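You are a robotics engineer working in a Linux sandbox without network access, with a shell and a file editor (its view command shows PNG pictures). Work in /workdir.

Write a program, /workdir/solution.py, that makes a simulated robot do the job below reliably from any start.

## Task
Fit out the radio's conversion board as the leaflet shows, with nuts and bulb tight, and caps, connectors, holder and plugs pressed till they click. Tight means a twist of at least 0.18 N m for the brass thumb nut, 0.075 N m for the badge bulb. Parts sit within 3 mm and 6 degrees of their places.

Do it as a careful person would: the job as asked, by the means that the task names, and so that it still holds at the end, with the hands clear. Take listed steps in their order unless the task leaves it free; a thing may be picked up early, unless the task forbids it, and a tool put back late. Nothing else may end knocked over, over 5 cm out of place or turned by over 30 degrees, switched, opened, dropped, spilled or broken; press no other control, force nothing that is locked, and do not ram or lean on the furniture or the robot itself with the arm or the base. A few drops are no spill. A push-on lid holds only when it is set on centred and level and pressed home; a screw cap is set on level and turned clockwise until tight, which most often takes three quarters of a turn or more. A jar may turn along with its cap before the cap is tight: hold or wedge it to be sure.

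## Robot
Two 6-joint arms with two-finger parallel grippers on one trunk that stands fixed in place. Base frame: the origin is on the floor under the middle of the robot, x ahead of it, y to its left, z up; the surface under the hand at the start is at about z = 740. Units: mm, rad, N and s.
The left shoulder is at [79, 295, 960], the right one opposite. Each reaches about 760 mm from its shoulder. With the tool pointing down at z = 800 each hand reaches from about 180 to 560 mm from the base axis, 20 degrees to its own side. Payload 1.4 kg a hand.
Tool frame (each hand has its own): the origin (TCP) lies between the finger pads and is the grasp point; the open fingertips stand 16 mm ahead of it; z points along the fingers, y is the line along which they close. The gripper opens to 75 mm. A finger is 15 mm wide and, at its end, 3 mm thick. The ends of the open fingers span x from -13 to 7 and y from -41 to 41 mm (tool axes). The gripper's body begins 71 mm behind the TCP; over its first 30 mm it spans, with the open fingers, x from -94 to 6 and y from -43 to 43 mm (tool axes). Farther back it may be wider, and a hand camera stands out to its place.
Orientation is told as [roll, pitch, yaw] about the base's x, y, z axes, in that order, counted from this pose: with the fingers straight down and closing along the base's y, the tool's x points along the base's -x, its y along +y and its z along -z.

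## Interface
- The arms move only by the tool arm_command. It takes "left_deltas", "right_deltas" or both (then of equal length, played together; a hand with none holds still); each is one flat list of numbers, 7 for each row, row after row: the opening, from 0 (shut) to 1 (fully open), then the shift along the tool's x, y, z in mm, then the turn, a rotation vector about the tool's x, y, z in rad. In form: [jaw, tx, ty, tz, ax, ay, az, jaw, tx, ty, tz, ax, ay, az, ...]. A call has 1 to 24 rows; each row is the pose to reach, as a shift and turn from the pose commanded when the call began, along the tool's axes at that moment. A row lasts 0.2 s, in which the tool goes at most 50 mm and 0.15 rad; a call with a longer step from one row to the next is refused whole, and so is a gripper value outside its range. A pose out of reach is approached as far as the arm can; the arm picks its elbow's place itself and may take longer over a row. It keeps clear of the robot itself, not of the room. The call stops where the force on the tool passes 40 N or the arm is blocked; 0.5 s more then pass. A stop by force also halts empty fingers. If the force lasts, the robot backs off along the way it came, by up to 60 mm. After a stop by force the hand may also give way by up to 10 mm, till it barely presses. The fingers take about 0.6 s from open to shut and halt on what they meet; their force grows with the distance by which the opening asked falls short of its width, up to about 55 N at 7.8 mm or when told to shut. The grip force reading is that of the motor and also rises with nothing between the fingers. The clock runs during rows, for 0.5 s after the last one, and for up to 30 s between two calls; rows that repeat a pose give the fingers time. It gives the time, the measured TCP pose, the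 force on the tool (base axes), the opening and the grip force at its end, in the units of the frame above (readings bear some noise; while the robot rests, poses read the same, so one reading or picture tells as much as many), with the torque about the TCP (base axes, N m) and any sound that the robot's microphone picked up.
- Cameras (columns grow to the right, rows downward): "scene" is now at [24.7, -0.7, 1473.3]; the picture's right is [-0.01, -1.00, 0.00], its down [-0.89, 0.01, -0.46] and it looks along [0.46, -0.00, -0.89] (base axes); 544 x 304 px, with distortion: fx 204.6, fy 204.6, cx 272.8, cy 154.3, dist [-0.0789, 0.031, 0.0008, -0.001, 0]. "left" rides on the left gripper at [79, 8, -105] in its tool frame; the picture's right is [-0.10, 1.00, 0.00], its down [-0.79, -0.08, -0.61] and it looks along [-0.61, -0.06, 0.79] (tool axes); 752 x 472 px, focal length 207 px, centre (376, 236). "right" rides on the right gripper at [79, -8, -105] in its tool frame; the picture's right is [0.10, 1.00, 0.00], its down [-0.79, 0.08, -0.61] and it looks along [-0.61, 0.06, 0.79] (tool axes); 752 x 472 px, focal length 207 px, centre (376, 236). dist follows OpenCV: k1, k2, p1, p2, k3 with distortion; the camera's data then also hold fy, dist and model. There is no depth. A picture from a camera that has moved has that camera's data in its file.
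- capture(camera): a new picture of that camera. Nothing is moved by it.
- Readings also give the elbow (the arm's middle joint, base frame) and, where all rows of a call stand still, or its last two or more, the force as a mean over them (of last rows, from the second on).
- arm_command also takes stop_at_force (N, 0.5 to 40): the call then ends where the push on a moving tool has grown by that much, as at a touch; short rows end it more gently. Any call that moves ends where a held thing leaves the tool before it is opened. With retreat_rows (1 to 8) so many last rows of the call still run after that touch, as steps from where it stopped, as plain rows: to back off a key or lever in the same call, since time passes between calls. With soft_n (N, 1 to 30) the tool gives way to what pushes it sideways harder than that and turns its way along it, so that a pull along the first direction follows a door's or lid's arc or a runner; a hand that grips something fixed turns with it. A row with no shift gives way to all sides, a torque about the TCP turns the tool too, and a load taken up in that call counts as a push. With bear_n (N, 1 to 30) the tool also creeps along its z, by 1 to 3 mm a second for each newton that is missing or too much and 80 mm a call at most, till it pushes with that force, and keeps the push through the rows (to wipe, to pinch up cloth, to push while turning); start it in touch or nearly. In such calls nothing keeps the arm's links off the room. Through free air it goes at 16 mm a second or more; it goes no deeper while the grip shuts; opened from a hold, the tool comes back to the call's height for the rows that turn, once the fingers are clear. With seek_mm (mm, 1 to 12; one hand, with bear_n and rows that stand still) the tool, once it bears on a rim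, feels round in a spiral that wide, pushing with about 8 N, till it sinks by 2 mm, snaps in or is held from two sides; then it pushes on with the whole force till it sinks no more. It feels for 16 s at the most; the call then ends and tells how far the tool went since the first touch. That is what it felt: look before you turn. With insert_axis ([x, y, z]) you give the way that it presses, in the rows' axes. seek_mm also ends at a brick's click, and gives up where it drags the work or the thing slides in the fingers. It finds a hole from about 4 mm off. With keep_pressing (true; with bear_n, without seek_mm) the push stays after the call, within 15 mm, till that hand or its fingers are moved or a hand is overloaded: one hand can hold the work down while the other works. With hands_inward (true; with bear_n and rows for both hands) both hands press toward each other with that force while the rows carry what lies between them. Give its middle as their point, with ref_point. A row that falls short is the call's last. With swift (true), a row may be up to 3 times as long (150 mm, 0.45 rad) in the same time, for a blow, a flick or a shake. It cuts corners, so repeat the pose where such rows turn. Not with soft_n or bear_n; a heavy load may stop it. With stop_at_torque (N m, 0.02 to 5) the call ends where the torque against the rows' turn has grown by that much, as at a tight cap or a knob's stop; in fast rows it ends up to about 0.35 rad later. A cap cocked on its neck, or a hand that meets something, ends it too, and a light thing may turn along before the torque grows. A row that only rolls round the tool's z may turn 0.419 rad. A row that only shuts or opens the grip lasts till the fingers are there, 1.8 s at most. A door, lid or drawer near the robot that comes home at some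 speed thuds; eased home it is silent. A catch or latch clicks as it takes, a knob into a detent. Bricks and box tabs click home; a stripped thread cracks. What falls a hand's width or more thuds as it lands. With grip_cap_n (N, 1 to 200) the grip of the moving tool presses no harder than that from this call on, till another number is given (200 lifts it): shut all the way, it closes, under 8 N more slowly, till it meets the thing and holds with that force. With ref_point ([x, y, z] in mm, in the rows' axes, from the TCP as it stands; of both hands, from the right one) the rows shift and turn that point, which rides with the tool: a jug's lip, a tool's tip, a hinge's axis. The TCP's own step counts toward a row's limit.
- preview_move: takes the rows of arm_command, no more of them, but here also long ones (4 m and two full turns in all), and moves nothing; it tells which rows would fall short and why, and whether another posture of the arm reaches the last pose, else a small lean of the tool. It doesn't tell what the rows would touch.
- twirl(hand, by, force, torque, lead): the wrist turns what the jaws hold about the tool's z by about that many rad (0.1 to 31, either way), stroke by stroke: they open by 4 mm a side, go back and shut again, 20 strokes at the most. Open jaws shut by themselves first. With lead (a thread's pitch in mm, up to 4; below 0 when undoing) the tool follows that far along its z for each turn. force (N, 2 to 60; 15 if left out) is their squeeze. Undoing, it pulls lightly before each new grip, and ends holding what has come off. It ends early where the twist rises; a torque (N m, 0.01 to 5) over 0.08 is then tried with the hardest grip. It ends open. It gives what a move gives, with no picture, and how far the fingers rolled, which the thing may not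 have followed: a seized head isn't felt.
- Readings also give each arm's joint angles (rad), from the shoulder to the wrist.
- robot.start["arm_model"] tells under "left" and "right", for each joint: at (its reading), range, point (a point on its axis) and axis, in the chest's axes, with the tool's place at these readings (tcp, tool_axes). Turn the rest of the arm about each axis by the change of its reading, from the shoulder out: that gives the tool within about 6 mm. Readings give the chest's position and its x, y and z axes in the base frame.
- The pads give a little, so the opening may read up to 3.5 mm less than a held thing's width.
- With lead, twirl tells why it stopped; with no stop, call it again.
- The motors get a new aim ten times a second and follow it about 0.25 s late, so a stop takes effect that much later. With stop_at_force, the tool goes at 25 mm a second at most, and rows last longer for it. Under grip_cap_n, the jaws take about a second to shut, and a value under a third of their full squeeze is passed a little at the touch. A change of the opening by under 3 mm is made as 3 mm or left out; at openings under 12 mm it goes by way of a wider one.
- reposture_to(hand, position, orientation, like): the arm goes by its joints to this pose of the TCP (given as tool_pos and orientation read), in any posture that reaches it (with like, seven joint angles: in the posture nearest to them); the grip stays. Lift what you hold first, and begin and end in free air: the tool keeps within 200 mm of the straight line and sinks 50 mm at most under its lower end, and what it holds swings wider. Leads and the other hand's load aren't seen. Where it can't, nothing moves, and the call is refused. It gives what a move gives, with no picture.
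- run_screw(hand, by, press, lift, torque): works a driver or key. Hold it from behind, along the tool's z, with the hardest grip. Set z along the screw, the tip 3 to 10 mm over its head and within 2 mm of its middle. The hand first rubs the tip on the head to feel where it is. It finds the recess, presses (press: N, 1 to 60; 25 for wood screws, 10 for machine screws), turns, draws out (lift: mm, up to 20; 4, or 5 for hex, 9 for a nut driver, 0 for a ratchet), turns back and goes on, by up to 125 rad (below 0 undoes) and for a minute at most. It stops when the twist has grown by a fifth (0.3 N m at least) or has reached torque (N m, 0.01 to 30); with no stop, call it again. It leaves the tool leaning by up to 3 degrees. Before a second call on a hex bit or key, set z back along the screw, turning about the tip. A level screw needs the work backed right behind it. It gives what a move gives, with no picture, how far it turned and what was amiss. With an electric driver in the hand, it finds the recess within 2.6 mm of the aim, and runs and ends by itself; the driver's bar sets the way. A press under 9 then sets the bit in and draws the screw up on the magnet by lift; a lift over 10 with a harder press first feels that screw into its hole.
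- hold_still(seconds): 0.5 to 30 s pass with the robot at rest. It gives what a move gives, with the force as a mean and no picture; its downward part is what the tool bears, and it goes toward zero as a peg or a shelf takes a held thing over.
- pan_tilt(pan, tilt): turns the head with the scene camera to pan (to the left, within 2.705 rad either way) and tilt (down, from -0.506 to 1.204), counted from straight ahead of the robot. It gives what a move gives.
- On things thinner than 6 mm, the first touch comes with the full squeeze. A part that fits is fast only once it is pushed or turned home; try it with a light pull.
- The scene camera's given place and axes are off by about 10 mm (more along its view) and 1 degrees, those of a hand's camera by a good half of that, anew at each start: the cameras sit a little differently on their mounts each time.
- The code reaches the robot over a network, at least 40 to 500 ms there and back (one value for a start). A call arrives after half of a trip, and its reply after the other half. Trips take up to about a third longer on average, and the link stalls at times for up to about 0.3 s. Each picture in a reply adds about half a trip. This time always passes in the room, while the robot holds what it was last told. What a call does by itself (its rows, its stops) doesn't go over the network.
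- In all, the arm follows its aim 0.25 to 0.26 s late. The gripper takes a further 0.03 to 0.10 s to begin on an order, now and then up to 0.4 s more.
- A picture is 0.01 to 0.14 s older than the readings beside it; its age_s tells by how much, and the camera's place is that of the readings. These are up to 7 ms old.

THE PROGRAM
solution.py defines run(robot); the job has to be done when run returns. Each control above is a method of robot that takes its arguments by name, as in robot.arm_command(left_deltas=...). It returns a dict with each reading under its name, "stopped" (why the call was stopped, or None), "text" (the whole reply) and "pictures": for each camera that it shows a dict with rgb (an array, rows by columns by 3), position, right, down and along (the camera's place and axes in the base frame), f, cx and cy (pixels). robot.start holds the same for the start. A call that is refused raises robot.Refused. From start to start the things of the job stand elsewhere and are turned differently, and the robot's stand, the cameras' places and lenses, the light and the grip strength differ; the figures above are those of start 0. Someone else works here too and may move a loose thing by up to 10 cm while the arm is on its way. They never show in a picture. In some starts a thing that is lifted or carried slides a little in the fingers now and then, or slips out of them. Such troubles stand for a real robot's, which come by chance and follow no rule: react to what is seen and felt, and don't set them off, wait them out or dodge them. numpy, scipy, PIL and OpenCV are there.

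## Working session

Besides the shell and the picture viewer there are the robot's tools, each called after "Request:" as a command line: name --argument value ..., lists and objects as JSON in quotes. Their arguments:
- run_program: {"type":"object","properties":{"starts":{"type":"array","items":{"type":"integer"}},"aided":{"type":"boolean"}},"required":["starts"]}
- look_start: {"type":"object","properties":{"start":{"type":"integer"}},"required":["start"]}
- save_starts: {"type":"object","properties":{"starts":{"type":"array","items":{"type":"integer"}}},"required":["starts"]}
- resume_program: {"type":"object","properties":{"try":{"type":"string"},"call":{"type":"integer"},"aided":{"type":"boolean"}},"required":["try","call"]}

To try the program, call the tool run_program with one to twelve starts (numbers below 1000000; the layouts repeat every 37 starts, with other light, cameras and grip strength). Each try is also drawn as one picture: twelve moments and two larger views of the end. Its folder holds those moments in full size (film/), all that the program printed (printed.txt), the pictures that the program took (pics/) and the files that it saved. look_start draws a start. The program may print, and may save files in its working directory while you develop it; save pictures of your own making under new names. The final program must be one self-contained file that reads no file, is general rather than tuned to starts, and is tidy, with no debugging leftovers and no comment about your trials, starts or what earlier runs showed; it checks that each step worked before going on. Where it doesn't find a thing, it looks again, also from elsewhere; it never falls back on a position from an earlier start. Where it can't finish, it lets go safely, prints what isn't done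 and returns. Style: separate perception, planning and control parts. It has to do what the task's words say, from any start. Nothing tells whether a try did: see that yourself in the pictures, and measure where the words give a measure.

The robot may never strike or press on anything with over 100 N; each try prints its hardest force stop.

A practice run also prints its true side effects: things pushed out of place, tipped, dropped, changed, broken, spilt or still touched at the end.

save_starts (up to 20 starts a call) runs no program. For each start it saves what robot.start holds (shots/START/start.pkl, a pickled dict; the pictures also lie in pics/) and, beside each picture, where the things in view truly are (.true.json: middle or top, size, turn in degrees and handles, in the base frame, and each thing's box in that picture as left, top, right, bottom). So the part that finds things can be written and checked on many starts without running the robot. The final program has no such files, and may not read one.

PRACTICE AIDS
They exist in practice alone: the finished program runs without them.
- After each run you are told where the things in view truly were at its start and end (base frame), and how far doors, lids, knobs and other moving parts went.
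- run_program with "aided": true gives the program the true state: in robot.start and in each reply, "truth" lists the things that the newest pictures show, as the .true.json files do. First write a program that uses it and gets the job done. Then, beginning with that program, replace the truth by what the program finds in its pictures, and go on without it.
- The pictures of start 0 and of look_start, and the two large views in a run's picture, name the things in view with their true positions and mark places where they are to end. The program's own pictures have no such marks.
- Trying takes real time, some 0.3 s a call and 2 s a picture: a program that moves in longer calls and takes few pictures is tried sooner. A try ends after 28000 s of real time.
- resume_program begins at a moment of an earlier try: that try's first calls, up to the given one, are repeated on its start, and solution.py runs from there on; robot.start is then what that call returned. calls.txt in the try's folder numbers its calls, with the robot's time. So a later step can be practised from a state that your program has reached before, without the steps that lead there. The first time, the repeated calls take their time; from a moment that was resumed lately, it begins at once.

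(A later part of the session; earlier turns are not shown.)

```bash
cd /workdir && cat src/c_belief.py src/d_vision.py
```

```text
# ======================================================================================
# Perception: what is believed
# ======================================================================================

class Belief:
    """The joint uncertainty of arms and things. Each member keeps its own best guess."""

    def __init__(self):
        self.cov, self.members = np.zeros((0, 0)), []

    def admit(self, member, spread):
        n = len(self.cov)
        self.cov = np.pad(self.cov, (0, len(spread)))
        self.cov[n:, n:] = np.diag(np.square(spread))
        self.members.append(member)
        return slice(n, len(self.cov))

    def spread(self, A):
        return A @ self.cov @ A.T

    def update(self, A, H, g, noise):
        """Takes in normal equations H z = g on z = A x + noise, x being the errors."""
        gain = self.cov @ A.T @ inv(np.eye(len(A)) + H @ (self.spread(A) + noise))
        correction = gain @ g
        self.cov = self.cov - gain @ H @ A @ self.cov
        self.cov = (self.cov + self.cov.T) / 2
        for member in self.members:
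            member.nudge(correction[member.slot])

    def replace(self, slot, A, noise):
        """The errors in a slot become A x + noise."""
        rows = A @ self.cov
        own = rows @ A.T + noise
        self.cov[slot], self.cov[:, slot] = rows, rows.T
        self.cov[slot, slot] = own

    def selector(self, slot):
        return np.eye(len(self.cov))[slot]


class Arm:
    """Where a tool and its camera truly are, given what the motors read."""
    OFFSET, BASE, MOUNT, PLAY, LOCAL, JITTER = (slice(0, 6), slice(6, 12), slice(12, 18),
                                                slice(18, 20), slice(20, 26), slice(26, 29))
    BACKLASH = 0.12 * DEG       # of the first joint, to either side
    PASSING = np.r_[np.array([0.1, 0.08, 0.1, 0.15, 0.15, 0.15]) * DEG, 0.45, 0.45, 0.3]
    SPREAD = np.r_[np.array([1.1, 0.8, 0.8, 2.5, 2.0, 3.0]) * DEG, 5, 5, 3, 0.3 * DEG, 0.4 * DEG,
                   0.3 * DEG, [4] * 3, [0.4 * DEG] * 3, [0.08 * DEG] * 2, PASSING]

    def __init__(self, belief, name, start):
        self.belief, self.name, self.side = belief, name, 1 if name == "left" else -1
        self.slot = belief.admit(self, self.SPREAD)
        self.errors = np.zeros(len(self.SPREAD))
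        self.errors[[1, 9, 10, 18, 19]] = np.array([0.7, 0.22 * self.side, -0.6, 0.06, 0.06]) * DEG  # sag
        self.told_mount = inv(self.told_pose(start)) @ camera_pose(start["pictures"][name])
        self.q = solve_joints(self.side, self.told_pose(start))[0]
        self.gap, self.slack = start[name + "_finger_gap"], 0.0

    def told_pose(self, reply):
        R = Rotation.from_euler("xyz", reply[self.name + "_orientation"]).as_matrix()
        return pose(R @ FINGERS_DOWN, reply[self.name + "_tool_pos"])

    def moved_to(self, told):
        """Takes the reading after a move; the errors that belong to one posture fade."""
        q = solve_joints(self.side, told)[0]
        keep = np.r_[[0.97 * np.exp(-norm((q - self.q) * (2, 2, 2, 1, 1, 1)) / 0.8)] * 6, 0, 0, 0]
        passing = slice(self.slot.start + self.LOCAL.start, self.slot.stop)
        self.belief.replace(passing, keep[:, None] * self.belief.selector(passing),
                            np.diag((1 - keep ** 2) * self.PASSING ** 2))
        self.errors[self.LOCAL.start:] *= keep
        self.slack = np.clip(self.slack - (q[0] - self.q[0]), -self.BACKLASH, self.BACKLASH)
        self.q = q

    def nudge(self, by):
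        self.errors += by

    @property
    def base(self):
        return twist(self.errors[self.BASE], shoulder(self.side))

    def _hang(self, q):
        """The side to which the gripper's weight takes up the play of the wrist's joints."""
        tool, points, axes = chain(self.side, q + self.errors[self.OFFSET])
        return np.tanh((np.cross(apply(tool, (-39, 0, -96)) - points[3:5], -UP) * axes[3:5]).sum(1) / 6)

    def _true_joints(self, q):
        slack = np.clip(self.slack - (q[0] - self.q[0]), -self.BACKLASH, self.BACKLASH)
        play = np.r_[slack, 0, 0, self._hang(q) * self.errors[self.PLAY], 0]
        return q + self.errors[self.OFFSET] + self.errors[self.LOCAL] + play

    def pose_at(self, q):
        return shifted(self.base @ chain(self.side, self._true_joints(q))[0], self.errors[self.JITTER])

    @property
    def pose(self):
        return self.pose_at(self.q)

    @property
    def mount(self):
        return self.told_mount @ twist(self.errors[self.MOUNT])

    def reach(self, M):
        """Readings that put the tool at the poses M, and the room left to the joints' ends."""
        q, bend = solve_joints(self.side, inv(self.base) @ M)
        q = q - self.errors[self.OFFSET]
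        room = np.minimum(q - JOINT_LOW, JOINT_HIGH - q).min(-1)
        return q, np.minimum(room, (bend - self.errors[2] - 0.25) / 3)

    def within_reach(self, M):
        """M, or the pose next to it on the same level that the arm can take."""
        inward = unit((shoulder(self.side) - M[:3, 3]) * (1, 1, 0))
        poses = shifted(M, np.outer((0, 10, 20, 35, 50, 70, -15, -30, -60), inward))
        return poses[np.minimum(self.reach(poses)[1], 0.01).argmax()]

    def joints_for(self, M):
        q = self.reach(M)[0]
        return q - (self._true_joints(q) - q - self.errors[self.OFFSET])

    def jacobian(self, camera=False):
        """The world twist of the tool, or of its camera, for each error of the belief."""
        _, points, axes = chain(self.side, self._true_joints(self.q))
        joints = adjoint(self.base) @ np.c_[np.cross(points, axes), axes].T
        mount = adjoint(self.pose @ self.mount) * camera
        own = np.c_[joints, adjoint(pose(p=shoulder(self.side))), mount,
                    joints[:, 3:5] * self._hang(self.q), joints, np.eye(6, 3)]
        return own @ self.belief.selector(self.slot)


class Thing:
    """A thing that lies in the room (no parent), rides on another thing or is held by an arm."""

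    def __init__(self, belief, kind):
        self.belief, self.kind = belief, kind
        self.slot = belief.admit(self, np.ones(6))
        self.parent, self.local, self.known = None, np.eye(4), False
        self.grain = np.inf     # the size of a pixel in the picture in which it was recognised

    def nudge(self, by):
        self.local = self.local @ twist(by)

    @property
    def pose(self):
        return self.parent.pose @ self.local if self.parent else self.local

    @property
    def middle(self):
        return apply(self.pose, self.kind.middle)

    @property
    def body(self):
        return self.kind.solids, self.pose

    @property
    def loose(self):
        return self.known and self.parent is None and self.kind in LOOSE_KINDS

    @property
    def held(self):
        return isinstance(self.parent, Arm)

    def rides_on(self, other):
        return self.parent is other or isinstance(self.parent, Thing) and self.parent.rides_on(other)

    def jacobian(self):
        own = adjoint(self.pose) @ self.belief.selector(self.slot)
        return own + self.parent.jacobian() if self.parent else own

    def doubt(self, against, point):
        """The covariance of a point that rides on the thing, as seen from another thing."""
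        return self.belief.spread((adjoint(pose(p=-point)) @ (self.jacobian() - against.jacobian()))[:3])

    def _own_noise(self, spread, axes):
        A = adjoint(pose(self.pose[:3, :3].T @ axes, self.kind.middle))
        return A @ np.diag(np.square(spread)) @ A.T

    def put(self, M, spread, parent=None):
        """Starts afresh at M; spread is about the middle, in the room's axes."""
        self.parent, self.known = parent, True
        self.local = inv(parent.pose) @ M if parent else M
        self.belief.replace(self.slot, 0 * self.belief.selector(self.slot),
                            self._own_noise(spread, np.eye(3)))

    def forget(self):
        self.hand_to(None)
        self.known = False

    def loosen(self, spread, axes=np.eye(3)):
        self.belief.cov[self.slot, self.slot] += self._own_noise(spread, axes)

    def hand_to(self, parent):
        """Changes the parent and keeps all that is known about the pose."""
        M, A = self.pose, self.jacobian() - (parent.jacobian() if parent else 0)
        self.belief.replace(self.slot, adjoint(inv(M)) @ A, 0)
        self.parent, self.local = parent, inv(parent.pose) @ M if parent else M

    def constrain(self, M, spread, axes=np.eye(3), against=None):
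        """Takes it as measured that the thing is at M, which rides on `against`."""
        frame = pose(axes, self.middle)
        A = adjoint(inv(frame)) @ (self.jacobian() - (against.jacobian() if against else 0))
        H = np.diag(1 / np.square(spread))
        self.belief.update(A, H, H @ untwist(inv(frame) @ M @ inv(self.pose) @ frame), 0)


def camera_pose(picture):
    u, _, v = np.linalg.svd(np.array([picture["right"], picture["down"], picture["along"]]).T)
    return pose(u @ v, picture["position"])


# ======================================================================================
# Perception: reading pictures
# ======================================================================================

def log_colour(rgb):
    return np.log(np.asarray(rgb, "f4") + 20)


class View:
    """A picture, white-balanced on the mat, and the pose of its camera."""

    def __init__(self, picture, camera):
        self.camera, self.dist = camera, picture.get("dist")
        self.f = np.array([picture["f"], picture.get("fy", picture["f"])])
        self.centre = np.array([picture["cx"], picture["cy"]])
        rgb = picture["rgb"].astype("f4")
        self.size = np.array(rgb.shape[1::-1])
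        r, g, b = (coarse := rgb[::4, ::4].reshape(-1, 3)).T
        teal = coarse[(g > 1.15 * r) & (b > 1.15 * r) & (abs(b - g) < 0.25 * g) & (g > 45)]
        if len(teal) > 200:
            rgb *= MAT / np.median(teal, axis=0)
        self.log = log_colour(rgb)

    @property
    def eye(self):
        return self.camera[:3, 3]

    def project(self, points):
        p = (points - self.eye) @ self.camera[:3, :3]
        xy = p[..., :2] / np.maximum(p[..., 2:], 1e-3)
        if self.dist is not None:
            r2 = np.minimum((xy ** 2).sum(-1, keepdims=True), 4)
            xy = xy * (1 + self.dist[0] * r2 + self.dist[1] * r2 ** 2)
        return self.centre + self.f * xy

    def rays(self, uv):
        xy = (uv - self.centre) / self.f
        return unit(np.concatenate([xy, np.ones_like(xy[..., :1])], -1) @ self.camera[:3, :3].T)

    def on_level(self, uv, z):
        rays = self.rays(uv)
        return self.eye + rays * (z - self.eye[2]) / np.minimum(rays[..., 2:], -1e-3)

    def shows(self, uv, margin=4):
        return ((uv > margin) & (uv < self.size - margin)).all(-1)

    def sample(self, uv):
        u, v = np.moveaxis(uv - 0.5, -1, 0).astype("f4")
        return cv2.remap(self.log, u, v, cv2.INTER_LINEAR, borderMode=cv2.BORDER_REPLICATE)

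    def pixel_size(self, point):
        return max((point - self.eye) @ self.camera[:3, 2], 20) / self.f[0]


def cast(eye, rays, bodies):
    """Range, colour and index of the body (-1 for the mat) that each ray meets first."""
    depth = np.full(len(rays), np.inf)
    colour, which = np.tile(np.array(MAT, float), (len(rays), 1)), np.full(len(rays), -1)
    for index, (solids, M) in enumerate(bodies):
        origin, local = (eye - M[:3, 3]) @ M[:3, :3], rays @ M[:3, :3]
        middles = np.array([s.middle for s in solids]) - origin
        outside = (middles ** 2).sum(1) - [s.radius ** 2 for s in solids]
        near = middles @ local.T > np.where(outside > 0, np.sqrt(abs(outside)), -np.inf)[:, None]
        for k in np.flatnonzero(near.any(1)):
            solid, i = solids[k], np.flatnonzero(near[k])
            t, normals = solid.hit(origin, local[i])
            first = t < depth[i]
            i = i[first]
            depth[i], which[i] = t[first], index
            colour[i] = solid.looks(rays[i], normals[first] @ M[:3, :3].T)
    return depth, colour, which


class Edges:
    """Points on the visible edges of bodies[0], and how well the picture matches the
    expected change of colour across each at shifts of up to `reach` pixels. Shadows upset
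    the colours: a change of the right shape but another colour counts by `leniency`."""
    HALF = 7
    TAPER = np.hanning(2 * HALF + 3)[2:-2] ** 0.5

    def __init__(self, view, bodies, reach, leniency=0.0):
        self.view, self.leniency, self.count = view, leniency, 0
        points, along = self._visible_points(bodies)
        if not len(points):
            return
        uv = view.project(points)
        tangent = unit(view.project(points + 0.1 * along) - uv)
        normal = tangent[:, ::-1] * (1, -1)
        rays = view.rays(self._across(uv, normal, self.HALF))
        colours = cast(view.eye, rays.reshape(-1, 3), bodies)[1].reshape(rays.shape)
        expected = np.diff(log_colour(ndimage.gaussian_filter1d(colours, 1.3, 1, mode="nearest")),
                           axis=1) * self.TAPER[:, None]
        plain = norm(expected[:, self.HALF - 2:self.HALF + 1], axis=(1, 2)) > 0.045
        self.points, self.uv, self.normal = points[plain], uv[plain], normal[plain]
        self.count, self.shifts = len(self.uv), np.arange(-int(2 * reach), int(2 * reach) + 1) / 2
        if self.count:
            self._match(expected[plain], tangent[plain])

    def _visible_points(self, bodies):
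        view, (solids, M) = self.view, bodies[0]
        eye = apply(inv(M), view.eye)
        dots = [d for s in solids if s.sharp
                for d in s.outline(eye, 2.8 * view.pixel_size(apply(M, s.middle)))]
        if not dots:
            return [], []
        points = apply(M, np.vstack([d[0] for d in dots]))
        along = np.vstack([d[1] for d in dots]) @ M[:3, :3].T
        sight = points - view.eye
        seen = view.shows(view.project(points))
        seen[seen] = cast(view.eye, unit(sight[seen]), bodies)[0] > norm(sight[seen], axis=1) - 0.7
        return points[seen], along[seen]

    @staticmethod
    def _across(uv, normal, half):
        return uv[:, None] + (np.arange(-half, half)[:, None] + 0.5) / 2 * normal[:, None]

    def _match(self, expected, tangent):
        line = self._across(self.uv, self.normal, self.HALF + len(self.shifts) // 2)
        seen = np.diff(sum(self.view.sample(line + a * tangent[:, None]) for a in (-1, 0, 1)) / 3, axis=1)
        windows = np.lib.stride_tricks.sliding_window_view(seen, 2 * self.HALF - 1, axis=1)
        size = norm(expected, axis=(1, 2))[:, None]
        shape = np.linalg.svd(expected, full_matrices=False)[0][:, :, 0] * self.TAPER
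        self.response = np.maximum(np.einsum("nsck,nkc->ns", windows, expected * self.TAPER[:, None]) / size,
                                   self.leniency * norm(np.einsum("nsck,nk->nsc", windows, shape), axis=2))
        energy = np.einsum("nsck,nsck,k->ns", windows, windows, self.TAPER ** 2)
        self.likeness = self.response / np.sqrt(energy + ((0.25 - 0.15 * self.leniency) * size) ** 2 + 0.03 ** 2)

    def peaks(self, near, width):
        """For each point the best match close to the shift `near`: its shift and quality."""
        r, rows = self.response, np.arange(self.count)
        quality = np.zeros_like(r)
        quality[:, 1:-1] = self.likeness[:, 1:-1] ** 2 * (r[:, 1:-1] >= np.maximum(r[:, :-2], r[:, 2:]))
        k = (quality * np.exp(-0.5 * ((self.shifts - near[:, None]) / width) ** 2)).argmax(1)
        k = k.clip(1, len(self.shifts) - 2)
        a, b, c = (r[rows, k + i] for i in (-1, 0, 1))
        return (self.shifts[k] + 0.25 * np.clip((a - c) / np.minimum(a - 2 * b + c, -1e-6), -1, 1),
                quality[rows, k])

    def best_shift(self):
        """The shifts of all points under the best slide and turn of the whole outline."""
        reach = self.shifts[-1]
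        step = max(reach / 12, 0.75)
        votes = ndimage.gaussian_filter1d(self.likeness ** 3, 1.6 * step, axis=1)
        line = np.arange(-reach, reach + 0.1, step)
        slides = np.stack(np.meshgrid(line, line), -1).reshape(-1, 2) @ self.normal.T
        arm = self.uv - self.uv.mean(0)
        turn = arm[:, 0] * self.normal[:, 1] - arm[:, 1] * self.normal[:, 0]
        trials = np.vstack([slides + turn * a * min(2 * step / (abs(turn).max() + 1), 0.1)
                            for a in (0, -1, 1, -2, 2, -3, 3)])
        k = np.clip(np.round(2 * (trials + reach)).astype(int), 0, len(self.shifts) - 1)
        return trials[votes[np.arange(self.count), k].sum(1).argmax()]

    def share(self, good):
        """The share of good points, with extra weight on the direction that has the fewest."""
        weights = (self.normal @ rot("z", np.arange(12) * 15 * DEG)[:, :2, 0].T) ** 2 + 1e-3
        return (good.mean() + (good @ weights / weights.sum(0)).min()) / 2

    def jacobian(self, centre):
        """Shift of each point in pixels for a twist of the body about `centre`."""
        R = self.view.camera[:3, :3]
        p = (self.points - self.view.eye) @ R
        pull = np.c_[self.normal, -(self.normal * p[:, :2]).sum(1) / p[:, 2]] * self.view.f[0] / p[:, 2:]
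        return np.c_[pull @ R.T, np.cross(self.points - centre, pull @ R.T)]


@dataclass
class Fit:
    """The outcome of fitting a model to a picture, as a twist from where it was expected."""
    move: np.ndarray
    H: np.ndarray
    g: np.ndarray
    count: int
    share: float        # of the edge points that were found
    surprise: float     # the squared size of the move, in spreads


def search_reach(view, centre, size, spread):
    """How many pixels the edges of a body of that size may lie from where they are expected."""
    doubt = np.sqrt(np.trace(spread[:3, :3]) / 2 + np.trace(spread[3:, 3:]) * size ** 2 / 4)
    return max(2.5 * doubt / view.pixel_size(centre), 2.5)


def fit_model(view, moving, fixed, centre, spread, reach, move=np.zeros(6), leniency=0.0):
    """Fits moving[0] under the prior `spread` of its twist; the other bodies only hide it."""
    prior = inv(spread)
    for rounds_left in range(6, -1, -1):
        step = twist(move, centre)
        edges = Edges(view, [(s, step @ M) for s, M in moving] + fixed, reach, leniency)
        if edges.count < 8:
            return None
        J, before = edges.jacobian(apply(step, centre)), move
        shift = edges.best_shift() if reach > 4.5 else np.zeros(edges.count)
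        for width in np.geomspace(reach / 2.2, max(reach / 12, 0.5), 8):
            found, quality = edges.peaks(shift, 1.5 * width)
            weight = quality / (1 + ((found - shift) / width) ** 2) ** 2 / 0.5 ** 2
            H, g = J.T @ (J * weight[:, None]), J.T @ (weight * (found + J @ before))
            move = np.linalg.solve(H + prior, g)
            shift = J @ (move - before)
        good = (quality > 0.35) & (abs(found - shift) < 0.9)
        if not rounds_left or reach <= 2.5 and (abs(shift).max() < 0.7 or good.mean() < 0.25):
            return Fit(move, H, g, edges.count, edges.share(good), move @ prior @ move)
        reach = max(reach / 2.5, 2.5)


def picture_noise(view, thing):
    """What a fit cannot tell for flaws of model and picture: a twist about the middle."""
    pixel, sight = view.pixel_size(thing.middle), thing.middle - view.eye
    angle = 0.3 * pixel / thing.kind.radius
    noise = np.diag([(0.15 * pixel) ** 2] * 3 + [angle ** 2] * 3)
    noise[:3, :3] += np.outer(sight, sight) * (angle * (5 if thing.held else 1)) ** 2
    return noise


def plan_view(view, z, cell=4.0):
    """The picture laid out on the level z: log colours and the (x, y) of each cell."""
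    xy = np.stack(np.meshgrid(np.arange(120, 900, cell), np.arange(-520, 560, cell), indexing="ij"), -1)
    uv = view.project(np.dstack([xy, np.full(xy.shape[:2], z)]))
    return view.sample(uv) * view.shows(uv, 0)[..., None], xy


def find_outline(view, z, evidence, template, yaws):
    """The level pose at which template(x, y) agrees best with evidence(red, green, blue)."""
    plan, xy = plan_view(view, z)
    field = np.pad(evidence(*np.moveaxis(plan, -1, 0)).astype("f4"), 60)
    cells = np.stack(np.meshgrid(*[np.arange(-60, 61) * 4.0] * 2, indexing="ij"), -1)
    best = -np.inf, None
    for R in rot("z", yaws):
        pattern = template(*np.moveaxis(cells @ R[:2, :2], -1, 0)).astype("f4")
        score = cv2.matchTemplate(field, pattern / abs(pattern).sum(), cv2.TM_CCORR)
        at = np.unravel_index(score.argmax(), score.shape)
        if score[at] > best[0]:
            best = score[at], pose(R, (*xy[at], TABLE))
    return best


def find_board(view):
    """The board by its brown face on the mat, turned so that the white seat is in its place."""
    def brown(r, g, b):
        return 1.0 * ((r - g > 0.12) & (r - g < 0.5) & (g - b > 0.25)) - (g - r > 0.08)

    def face(x, y):
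        beyond = np.maximum(abs(x) - 130, abs(y) - 95)
        return 1.0 * (beyond < 0) - 2.0 * ((beyond > 0) & (beyond < 20))

    score, M = find_outline(view, TABLE + BOARD_TOP, brown, face, np.arange(0, 180, 3) * DEG)
    around = np.mgrid[-20:21:4, -20:21:4, 27:28].reshape(3, -1).T + (*SEAT_AT, 0)
    ways = [M, M @ pose(rot("z", np.pi))]
    return score, max(ways, key=lambda W: view.sample(view.project(apply(W, around))[None])[..., 2].mean())


def find_leaflet(view):
    """The leaflet by the pale strip along its foot."""
    def pale(r, g, b):
        return 1.0 * ((r > g - 0.03) & (g - b < 0.25) & (b > log_colour(100))) - (g - r > 0.08)

    def foot(x, y):
        beyond = np.maximum(-x, abs(y) - 215)
        return 1.0 * ((beyond < 0) & (x < 40)) - 1.5 * ((beyond > 0) & (beyond < 20) & (x < 30))

    return find_outline(view, TABLE, pale, foot, np.arange(-16, 17, 2) * DEG)


def mismatch(log, colour):
    """How unlike a colour each pixel is, from 0 to 1; shading counts for little."""
    expected = log_colour(colour)
    d = log - expected
    vivid = np.ptp(expected, axis=-1)
    hue = ((d[..., 0] - d[..., 1]) ** 2 + (d[..., 2] - d[..., 1]) ** 2) / (0.13 + 0.3 * vivid) ** 2
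    light = np.maximum(abs(d.mean(-1) + 0.12) - 0.4, 0) ** 2 / 0.25 ** 2
    return np.minimum(hue + light, 1)


def unlike_mat(log):
    return np.minimum(mismatch(log, MAT), mismatch(log, SHADED_MAT))


def silhouette(view, bodies, grow):
    """The pixels that the bodies cover, and `grow` more all round."""
    mask = np.zeros(view.size[::-1], "u1")
    for solids, M in bodies:
        for solid in solids:
            corners = apply(M, solid.corners)
            ahead = (corners - view.eye) @ view.camera[:3, 2]
            corners += np.outer(np.maximum(8 - ahead, 0), view.camera[:3, 2])
            if solid.bulky and ahead.max() > 8:
                outline = cv2.convexHull((8 * view.project(corners) - 4).astype("i4"))
                cv2.fillConvexPoly(mask, outline, 1, shift=3)
    return cv2.dilate(mask, np.ones((2 * grow + 1,) * 2, "u1")) > 0


def blobs(mask):
    """The pixel centres of each patch of a mask."""
    mask = cv2.morphologyEx(mask.astype("u1"), cv2.MORPH_CLOSE, np.ones((3, 3), "u1"))
    labels, _ = ndimage.label(ndimage.binary_opening(mask, np.ones((2, 2))), np.ones((3, 3)))
    for n, (rows, columns) in enumerate(ndimage.find_objects(labels), 1):
        v, u = np.nonzero(labels[rows, columns] == n)
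        if len(u) >= 12:
            yield np.c_[u + columns.start, v + rows.start] + 0.5


def guess_poses(view, kind, blob, hidden, floor):
    """Resting poses whose silhouettes overlap the blob, as (overlap, pose), the best first."""
    centre = blob.mean(0)
    spot = view.on_level(centre, floor + min(kind.high - kind.low) / 2)
    spread = view.project(spot + kind.radius * np.vstack([np.eye(3), -np.eye(3)])) - centre
    half = 1.15 * norm(spread, axis=0) / np.sqrt(2) + 1
    cell = np.maximum(half / 15, 0.7)
    uv = centre + np.mgrid[-15:16, -15:16].reshape(2, -1).T * cell
    rays, area = view.rays(uv), len(blob) / cell.prod()
    field = np.zeros(hidden.shape, "f4")
    field[blob[:, 1].astype(int), blob[:, 0].astype(int)] = 1
    shape = [s for s in kind.solids if s.bulky and s.sharp]
    guesses = []
    for rank, rest in enumerate(kind.rests):
        turns = kind.turns if abs(rest[2, 2]) > 0.5 else 1
        for n, yaw in enumerate(np.arange(0, 360 / turns, 15) if turns else [0]):
            R = rot("z", yaw * DEG) @ rest
            M = kind.resting(R, spot[:2], floor)
            covered = uv[cast(view.eye, rays, [(shape, M)])[2] == 0]
            if n == 0 and not 0.25 < area / (len(covered) + 1) < 3:
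                break
            z = apply(M, kind.middle)[2]
            slide = view.on_level(centre, z) - view.on_level(covered.mean(0), z)
            u, v = np.clip(covered + centre - covered.mean(0), 0, view.size - 1).astype(int).T
            common = field[v, u].sum()
            overlap = common / (area + len(covered) - 0.7 * hidden[v, u].sum() - common)
            guesses.append((overlap - 0.06 * (rank > 0), shifted(M, slide)))
    return sorted(guesses, key=lambda guess: -guess[0])


def shading_error(view, thing_body, others, points):
    """What is left between picture and model around the points, once the brightness of the
    body and of its ground are matched."""
    uv = view.project(points)
    low, high = uv.min(0) - 2, uv.max(0) + 2
    cell = max((high - low).max() / 70, 0.5)
    grid = np.dstack(np.meshgrid(*[np.arange(a, b, cell) for a, b in zip(low, high)]))
    _, colour, which = cast(view.eye, view.rays(grid).reshape(-1, 3), [thing_body] + others)
    blur = (0.7 / cell, 0.7 / cell, 0)
    inside = ndimage.gaussian_filter((which == 0).reshape(grid.shape[:2] + (1,)).astype("f4"), blur)
    left = view.sample(grid) - log_colour(ndimage.gaussian_filter(colour.reshape(grid.shape[:2] + (3,)), blur))
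    ramp = (grid - grid.mean((0, 1))) / (high - low)
    terms = np.dstack([inside, 1 - inside, ramp * (1 - inside)]).reshape(-1, 4)
    left = left.reshape(-1, 3)
    left = left - terms @ np.linalg.lstsq(terms, left, rcond=None)[0]
    return np.minimum(((left - 0.6 * left.mean(1, keepdims=True)) ** 2).sum(1), 0.1).mean()
```

```bash
cd /workdir && cat src/e_scene.py
```

```text
class Scene:
    """Everything that is known about the bench, kept up to date from the hand cameras."""
    CELL = 5.0
    CELLS = np.stack(np.meshgrid(np.arange(130, 850, CELL), np.arange(-720, 720, CELL), indexing="ij"), -1)
    AT_REST = np.array([20, 20, 0.2, 0.6 * DEG, 0.6 * DEG, 20 * DEG])

    def __init__(self, start):
        self.belief = Belief()
        self.arms = {name: Arm(self.belief, name, start) for name in ("left", "right")}
        self.board, self.leaflet = Thing(self.belief, BOARD), Thing(self.belief, LEAFLET)
        self.parts, self.board_missed = [], False
        self.mat = np.zeros(self.CELLS.shape[:2], bool)

    @property
    def things(self):
        return [t for t in (self.board, self.leaflet, *self.parts) if t.known]

    @property
    def cord_end(self):
        """Where the cord leaves the power supply once that is in its tray."""
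        return apply(self.board.pose, (TRAY_AT[0] - 65, TRAY_AT[1], BOARD_TOP + 17))

    def loose(self, kind):
        return [t for t in self.parts if t.kind is kind and t.loose]

    def missing(self):
        return [k for k in LOOSE_KINDS if sum(t.kind is k for t in self.things) < k.count]

    def spare(self, kind):
        """A thing of that kind that stands for nothing yet."""
        thing = next((t for t in self.parts if t.kind is kind and not t.known), None)
        if thing is None:
            thing = Thing(self.belief, kind)
            self.parts.append(thing)
        return thing

    def overview(self, picture):
        """Places board and leaflet roughly from the head camera; tells whether both were seen."""
        view = View(picture, camera_pose(picture))
        (board_score, board), (leaflet_score, leaflet) = find_board(view), find_leaflet(view)
        if board_score > 0.5 and leaflet_score > 0.35:
            self.board.put(self._as_before(board), [15, 15, 0.05, 1e-4, 1e-4, 2.5 * DEG])
            self.leaflet.put(leaflet, [7, 12, 0.05, 1e-4, 1e-4, 2 * DEG], self.board)
            self.leaflet.hand_to(None)
        return board_score > 0.5 and leaflet_score > 0.35

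    def _as_before(self, M):
        """Of the two ways round of the board's outline, the one in which the board was known."""
        turned = self.board.known and M[:3, 0] @ self.board.pose[:3, 0] < 0
        return M @ pose(rot("z", np.pi * turned))

    def view_from(self, arm, picture):
        arm.q = solve_joints(arm.side, camera_pose(picture) @ inv(arm.told_mount))[0]
        view = View(picture, arm.pose @ arm.mount)
        view.arm = arm
        return view

    def bodies_around(self, view, but=()):
        """The grippers and all things in the picture, bar some."""
        bodies = [b for arm in self.arms.values() if arm not in but
                  for b in gripper_bodies(arm.pose, arm.gap)]
        return bodies + [t.body for t in self.things if t not in but and self.in_view(view, t)]

    @staticmethod
    def in_view(view, thing):
        middle = thing.middle
        return view.shows(view.project(middle), -thing.kind.radius / view.pixel_size(middle))

    def footprint(self, thing, margin):
        """The cells of the mat under a thing and within a margin round it."""
        local = apply(inv(thing.pose), np.dstack([self.CELLS, np.full(self.mat.shape, thing.middle[2])]))
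        return np.maximum(thing.kind.low - local, local - thing.kind.high).max(-1) < margin

    def floor_under(self, point):
        x, y, _ = apply(inv(self.board.pose), point)
        return TABLE + BOARD_TOP * (abs(x) < BOARD.high[0] and abs(y) < BOARD.high[1])

    # ---- following what is known

    def measure(self, view, thing, slack=np.zeros(6), axes=np.eye(3), start=None, reach=16):
        """Fits a thing that may have moved by `slack` to the picture. Gives the fit and a
        function that adopts it, or None where too little of the thing shows."""
        if not self.in_view(view, thing):
            return None, None
        middle, noise, both = thing.middle, picture_noise(view, thing), np.kron(np.eye(2), axes)
        A = adjoint(pose(p=-middle)) @ (thing.jacobian() - view.arm.jacobian(camera=True))
        spread = self.belief.spread(A) + noise + both @ np.diag(np.square(slack)) @ both.T
        family = [thing] + [t for t in self.things if t.rides_on(thing)]
        others = self.bodies_around(view, family + [view.arm] * (thing.kind is OPEN_FINGERS))
        reach = min(search_reach(view, middle, thing.kind.radius, spread), reach)
        move = np.zeros(6) if start is None else untwist(start @ inv(thing.pose), middle)
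        fit = fit_model(view, [t.body for t in family], others, middle, spread, reach, move, 0.8)

        def adopt():
            thing.loosen(slack, axes)
            self.belief.update(A, fit.H, fit.g, noise)
            view.camera = view.arm.pose @ view.arm.mount
            return True

        return (fit, adopt) if fit and fit.count >= min(0.5 * thing.kind.radius + 6, 100) else (None, None)

    def track(self, view, thing, slack=0.0, share=0.5, surprise=50, **search):
        """True if the thing is about where it was believed, False if not, None if unseen."""
        turn = min(slack / thing.kind.radius, 15 * DEG)
        fit, adopt = self.measure(view, thing, [slack, slack, 0, 0, 0, turn], **search)
        return fit and bool(fit.share > share and fit.surprise < surprise) and adopt()

    def track_board(self, view):
        """Follows the board, and searches the whole picture where it is not found."""
        found = self.track(view, self.board, 0.15, 0.45, 20)
        if found is not None:
            found = bool(found or self.track(view, self.board, 2.5, 0.48)
                         or self.track(view, self.board, 40, 0.6, start=self._as_before(find_board(view)[1])))
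            self.board_missed = not found
        return found

    def track_around(self, view, but):
        """Gets the camera's bearings from the board and the other things near by."""
        self.track_board(view)
        for thing in self.parts:
            if thing.loose and thing is not but and view.pixel_size(thing.middle) < 0.06 * thing.kind.radius + 0.4:
                self.track(view, thing, 0.3, 0.6, 16)

    def track_held(self, view, thing):
        """Follows a part in the fingers, between which it may have slid down and turned."""
        kept, keep = self.measure(view, thing)
        if kept and kept.share > 0.7 and kept.surprise < 8:
            return keep()
        closing = view.arm.pose[:3, 1]
        level = unit(np.cross(closing, UP))
        slid, follow = self.measure(view, thing, [1.2, 0.05, 4.5, 0.1 * DEG, 5 * DEG, 0.1 * DEG],
                                    np.c_[level, closing, np.cross(level, closing)])
        if slid and slid.share > 0.55 and slid.surprise < 12 and (
                not kept or slid.count > 0.7 * kept.count and slid.share > kept.share + 0.2 * (kept.surprise < 8)):
            return follow()
        return kept and kept.share > 0.45 and kept.surprise < 16 and keep()

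    def track_fingers(self, view):
        """The wide open fingers tell how the camera sits on its gripper."""
        fingers = self.spare(OPEN_FINGERS)
        fingers.put(view.arm.pose, np.full(6, 1e-4), view.arm)
        found = self.track(view, fingers, share=0.55)
        fingers.known = False
        return found

    # ---- finding what is not

    def survey(self, view, grain=1.9):
        """Follows, forgets and finds the loose things that show in pixels finer than `grain`."""
        self.track_board(view)
        self.track(view, self.leaflet, share=0.4)
        doubted = []
        for thing in sorted(self.parts, key=lambda t: -t.kind.radius):
            if thing.loose and view.pixel_size(thing.middle) < grain:
                tracked, pixel = self.track(view, thing, 0.5), view.pixel_size(thing.middle)
                colours = self._colours_at(view, thing)
                if colours is not None and (not tracked or pixel < 0.8 * thing.grain):
                    doubted.append((thing, tracked or colours > 0.4 and pixel > 0.9 * thing.grain))
        for thing, _ in doubted:
            thing.known = False
        strange = unlike_mat(view.log)
        found = self._search(view, strange, grain)
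        for thing, plausible in doubted:
            twin = next((f for f in found if overlap(f[:2], (thing.kind, thing.pose))), None)
            if twin is None:
                thing.known = bool(plausible)
            elif twin[0] is thing.kind and (view.pixel_size(thing.middle) < 1.1 * thing.grain or not plausible):
                self._settle(view, thing, twin[1])
                found = [f for f in found if f is not twin]
            elif plausible and view.pixel_size(thing.middle) > thing.grain:
                thing.known = True
                found = [f for f in found if f is not twin]
        for kind, M in found:
            self._settle(view, self.spare(kind), M)
        self._chart_mat(view, strange)

    def _settle(self, view, thing, M):
        thing.put(M, self.AT_REST)
        thing.grain = view.pixel_size(thing.middle)
        thing.known = bool(self.track(view, thing, reach=5))

    def _colours_at(self, view, thing):
        """The share of the thing's place that shows its colours; None unless in plain sight."""
        own = silhouette(view, [thing.body], 0)
        sight = norm(thing.middle - view.eye)
        nearer = [b for b in self.bodies_around(view, [thing, self.board, self.leaflet])
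                  if norm(b[1][:3, 3] - view.eye) < sight + 20]
        seen = own & ~silhouette(view, nearer, 2)
        if seen.sum() < max(0.75 * own.sum(), 25) or not view.shows(view.project(thing.middle), 15):
            return None
        return np.mean(np.min([mismatch(view.log[seen], c) for c in thing.kind.palette], axis=0) < 0.8)

    def _search(self, view, strange, grain):
        """Kinds and poses that explain the patches of colour which no known thing covers."""
        found, wanted = [], self.missing()
        known = [(t.kind, t.pose) for t in self.parts if t.loose]
        bodies = self.bodies_around(view)
        slab = silhouette(view, [(BOARD.solids[:1], self.board.pose)], 2)
        fittings = [(BOARD.solids[1:], M) if solids is BOARD.solids else (solids, M) for solids, M in bodies]
        hidden = silhouette(view, fittings, 2)
        strange = np.where(slab, np.minimum(strange, mismatch(view.log, MDF)), strange)
        for palette in dict.fromkeys(kind.palette for kind in LOOSE_KINDS):
            unlike = np.min([mismatch(view.log, colour) for colour in palette], axis=0)
            for tolerance in (0.9, 0.25):
                for blob in blobs((unlike < tolerance) & (unlike < strange) & ~hidden):
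                    spot = view.on_level(blob.mean(0), TABLE + 10)
                    floor = self.floor_under(view.on_level(blob.mean(0), TABLE + BOARD_TOP + 6))
                    kinds = [k for k in LOOSE_KINDS if k.palette == palette and (floor == TABLE or k in wanted)]
                    plain = view.pixel_size(spot) < grain and self._on_bench(spot) and view.shows(blob, 2).all()
                    match = plain and recognise(view, kinds, blob, hidden, floor, bodies)
                    if match and not any(overlap(match, other) for other in found + known):
                        found.append(match)
                        bodies.append((match[0].solids, match[1]))
                        hidden = hidden | silhouette(view, bodies[-1:], 2)
        return found

    def _on_bench(self, spot):
        x, y = spot[:2] - self.board.pose[:2, 3]
        return -290 < x < 250 and -545 < y < 480

    def _chart_mat(self, view, strange):
        points = np.dstack([self.CELLS, np.full(self.mat.shape, TABLE)])
        uv = view.project(points)
        seen = view.shows(uv) & (norm(points - view.eye, axis=-1) < 2 * (view.eye[2] - TABLE))
        u, v = uv[seen].astype(int).T
        bare = cv2.dilate(strange, np.ones((3, 3), "u1"))[v, u] < 0.95
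        self.mat[seen] = np.where(silhouette(view, self.bodies_around(view), 4)[v, u], self.mat[seen], bare)


def recognise(view, kinds, blob, hidden, floor, others):
    """Tries the ways in which the kinds could make this blob; gives the best kind and pose."""
    tried, matches = [], []

    def attempt(kind, M, share):
        if any(k is kind and angle_between(kind, M, N) < 35 * DEG for k, N in tried):
            return
        tried.append((kind, M))
        middle, slack = apply(M, kind.middle), 2.5 + 0.06 * kind.radius
        spread = np.diag(np.square([slack, slack, 1, 1 * DEG, 1 * DEG, 12 * DEG]))
        fit = fit_model(view, [(kind.solids, M)], others, middle, spread,
                        min(search_reach(view, middle, kind.radius, spread), 12))
        if fit and fit.count >= 14 and fit.share > share:
            matches.append((kind, twist(fit.move, middle) @ M))

    def best():
        points = np.vstack([apply(M, kind.corners) for kind, M in matches])
        return min(matches, key=lambda m: shading_error(view, (m[0].solids, m[1]), others, points))

    guesses = [(score, kind, M) for kind in kinds for score, M in guess_poses(view, kind, blob, hidden, floor)]
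    guesses.sort(key=lambda guess: -guess[0])
    for score, kind, M in guesses:
        if score > max(0.45, guesses[0][0] - 0.17) and len(tried) < 8:
            attempt(kind, M, 0.48)
    if not matches:
        return None
    kind, M = best()
    tried, matches = [(kind, M)], [(kind, M)]
    for turn in (np.pi, np.pi / 2, -np.pi / 2)[:3 if kind.radius < 16 else 1]:
        attempt(kind, twist(np.r_[0, 0, 0, turn * UP], apply(M, kind.middle)) @ M, 0.36)
    M = best()[1]
    rest = settled(kind, M, floor)
    seen, middle = apply(M, kind.middle), apply(rest, kind.middle)
    return kind, shifted(rest, view.on_level(view.project(seen), middle[2]) - middle)


def overlap(a, b):
    """Whether two things, each a kind and a pose, lie in the same place."""
    def inside(kind, M, other, N):
        point = apply(inv(N) @ M, kind.middle)
        return ((point > other.low - 3) & (point < other.high + 3)).all()
    return inside(*a, *b) or inside(*b, *a)


def angle_between(kind, M, N):
    """The least turn that makes a thing at M look as it would at N."""
    R = M[:3, :3].T @ N[:3, :3]
    if not kind.turns:
        return np.arccos(np.clip(R[2, 2], -1, 1))
    same = rot("z", np.arange(kind.turns) * 2 * np.pi / kind.turns)
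    return Rotation.from_matrix(R @ same).magnitude().min()


def settled(kind, M, floor=TABLE):
    """The resting pose next to M."""
    up = M[2, :3]
    if not kind.turns and abs(up[2]) < 0.7:
        R = rot("z", np.arctan2(M[1, 2], M[0, 2])) @ ON_SIDE
    else:
        k = abs(up).argmax()
        R = Rotation.align_vectors(UP, M[:3, k] * np.sign(up[k]))[0].as_matrix() @ M[:3, :3]
    return kind.resting(R, apply(M, kind.middle)[:2], floor)
```

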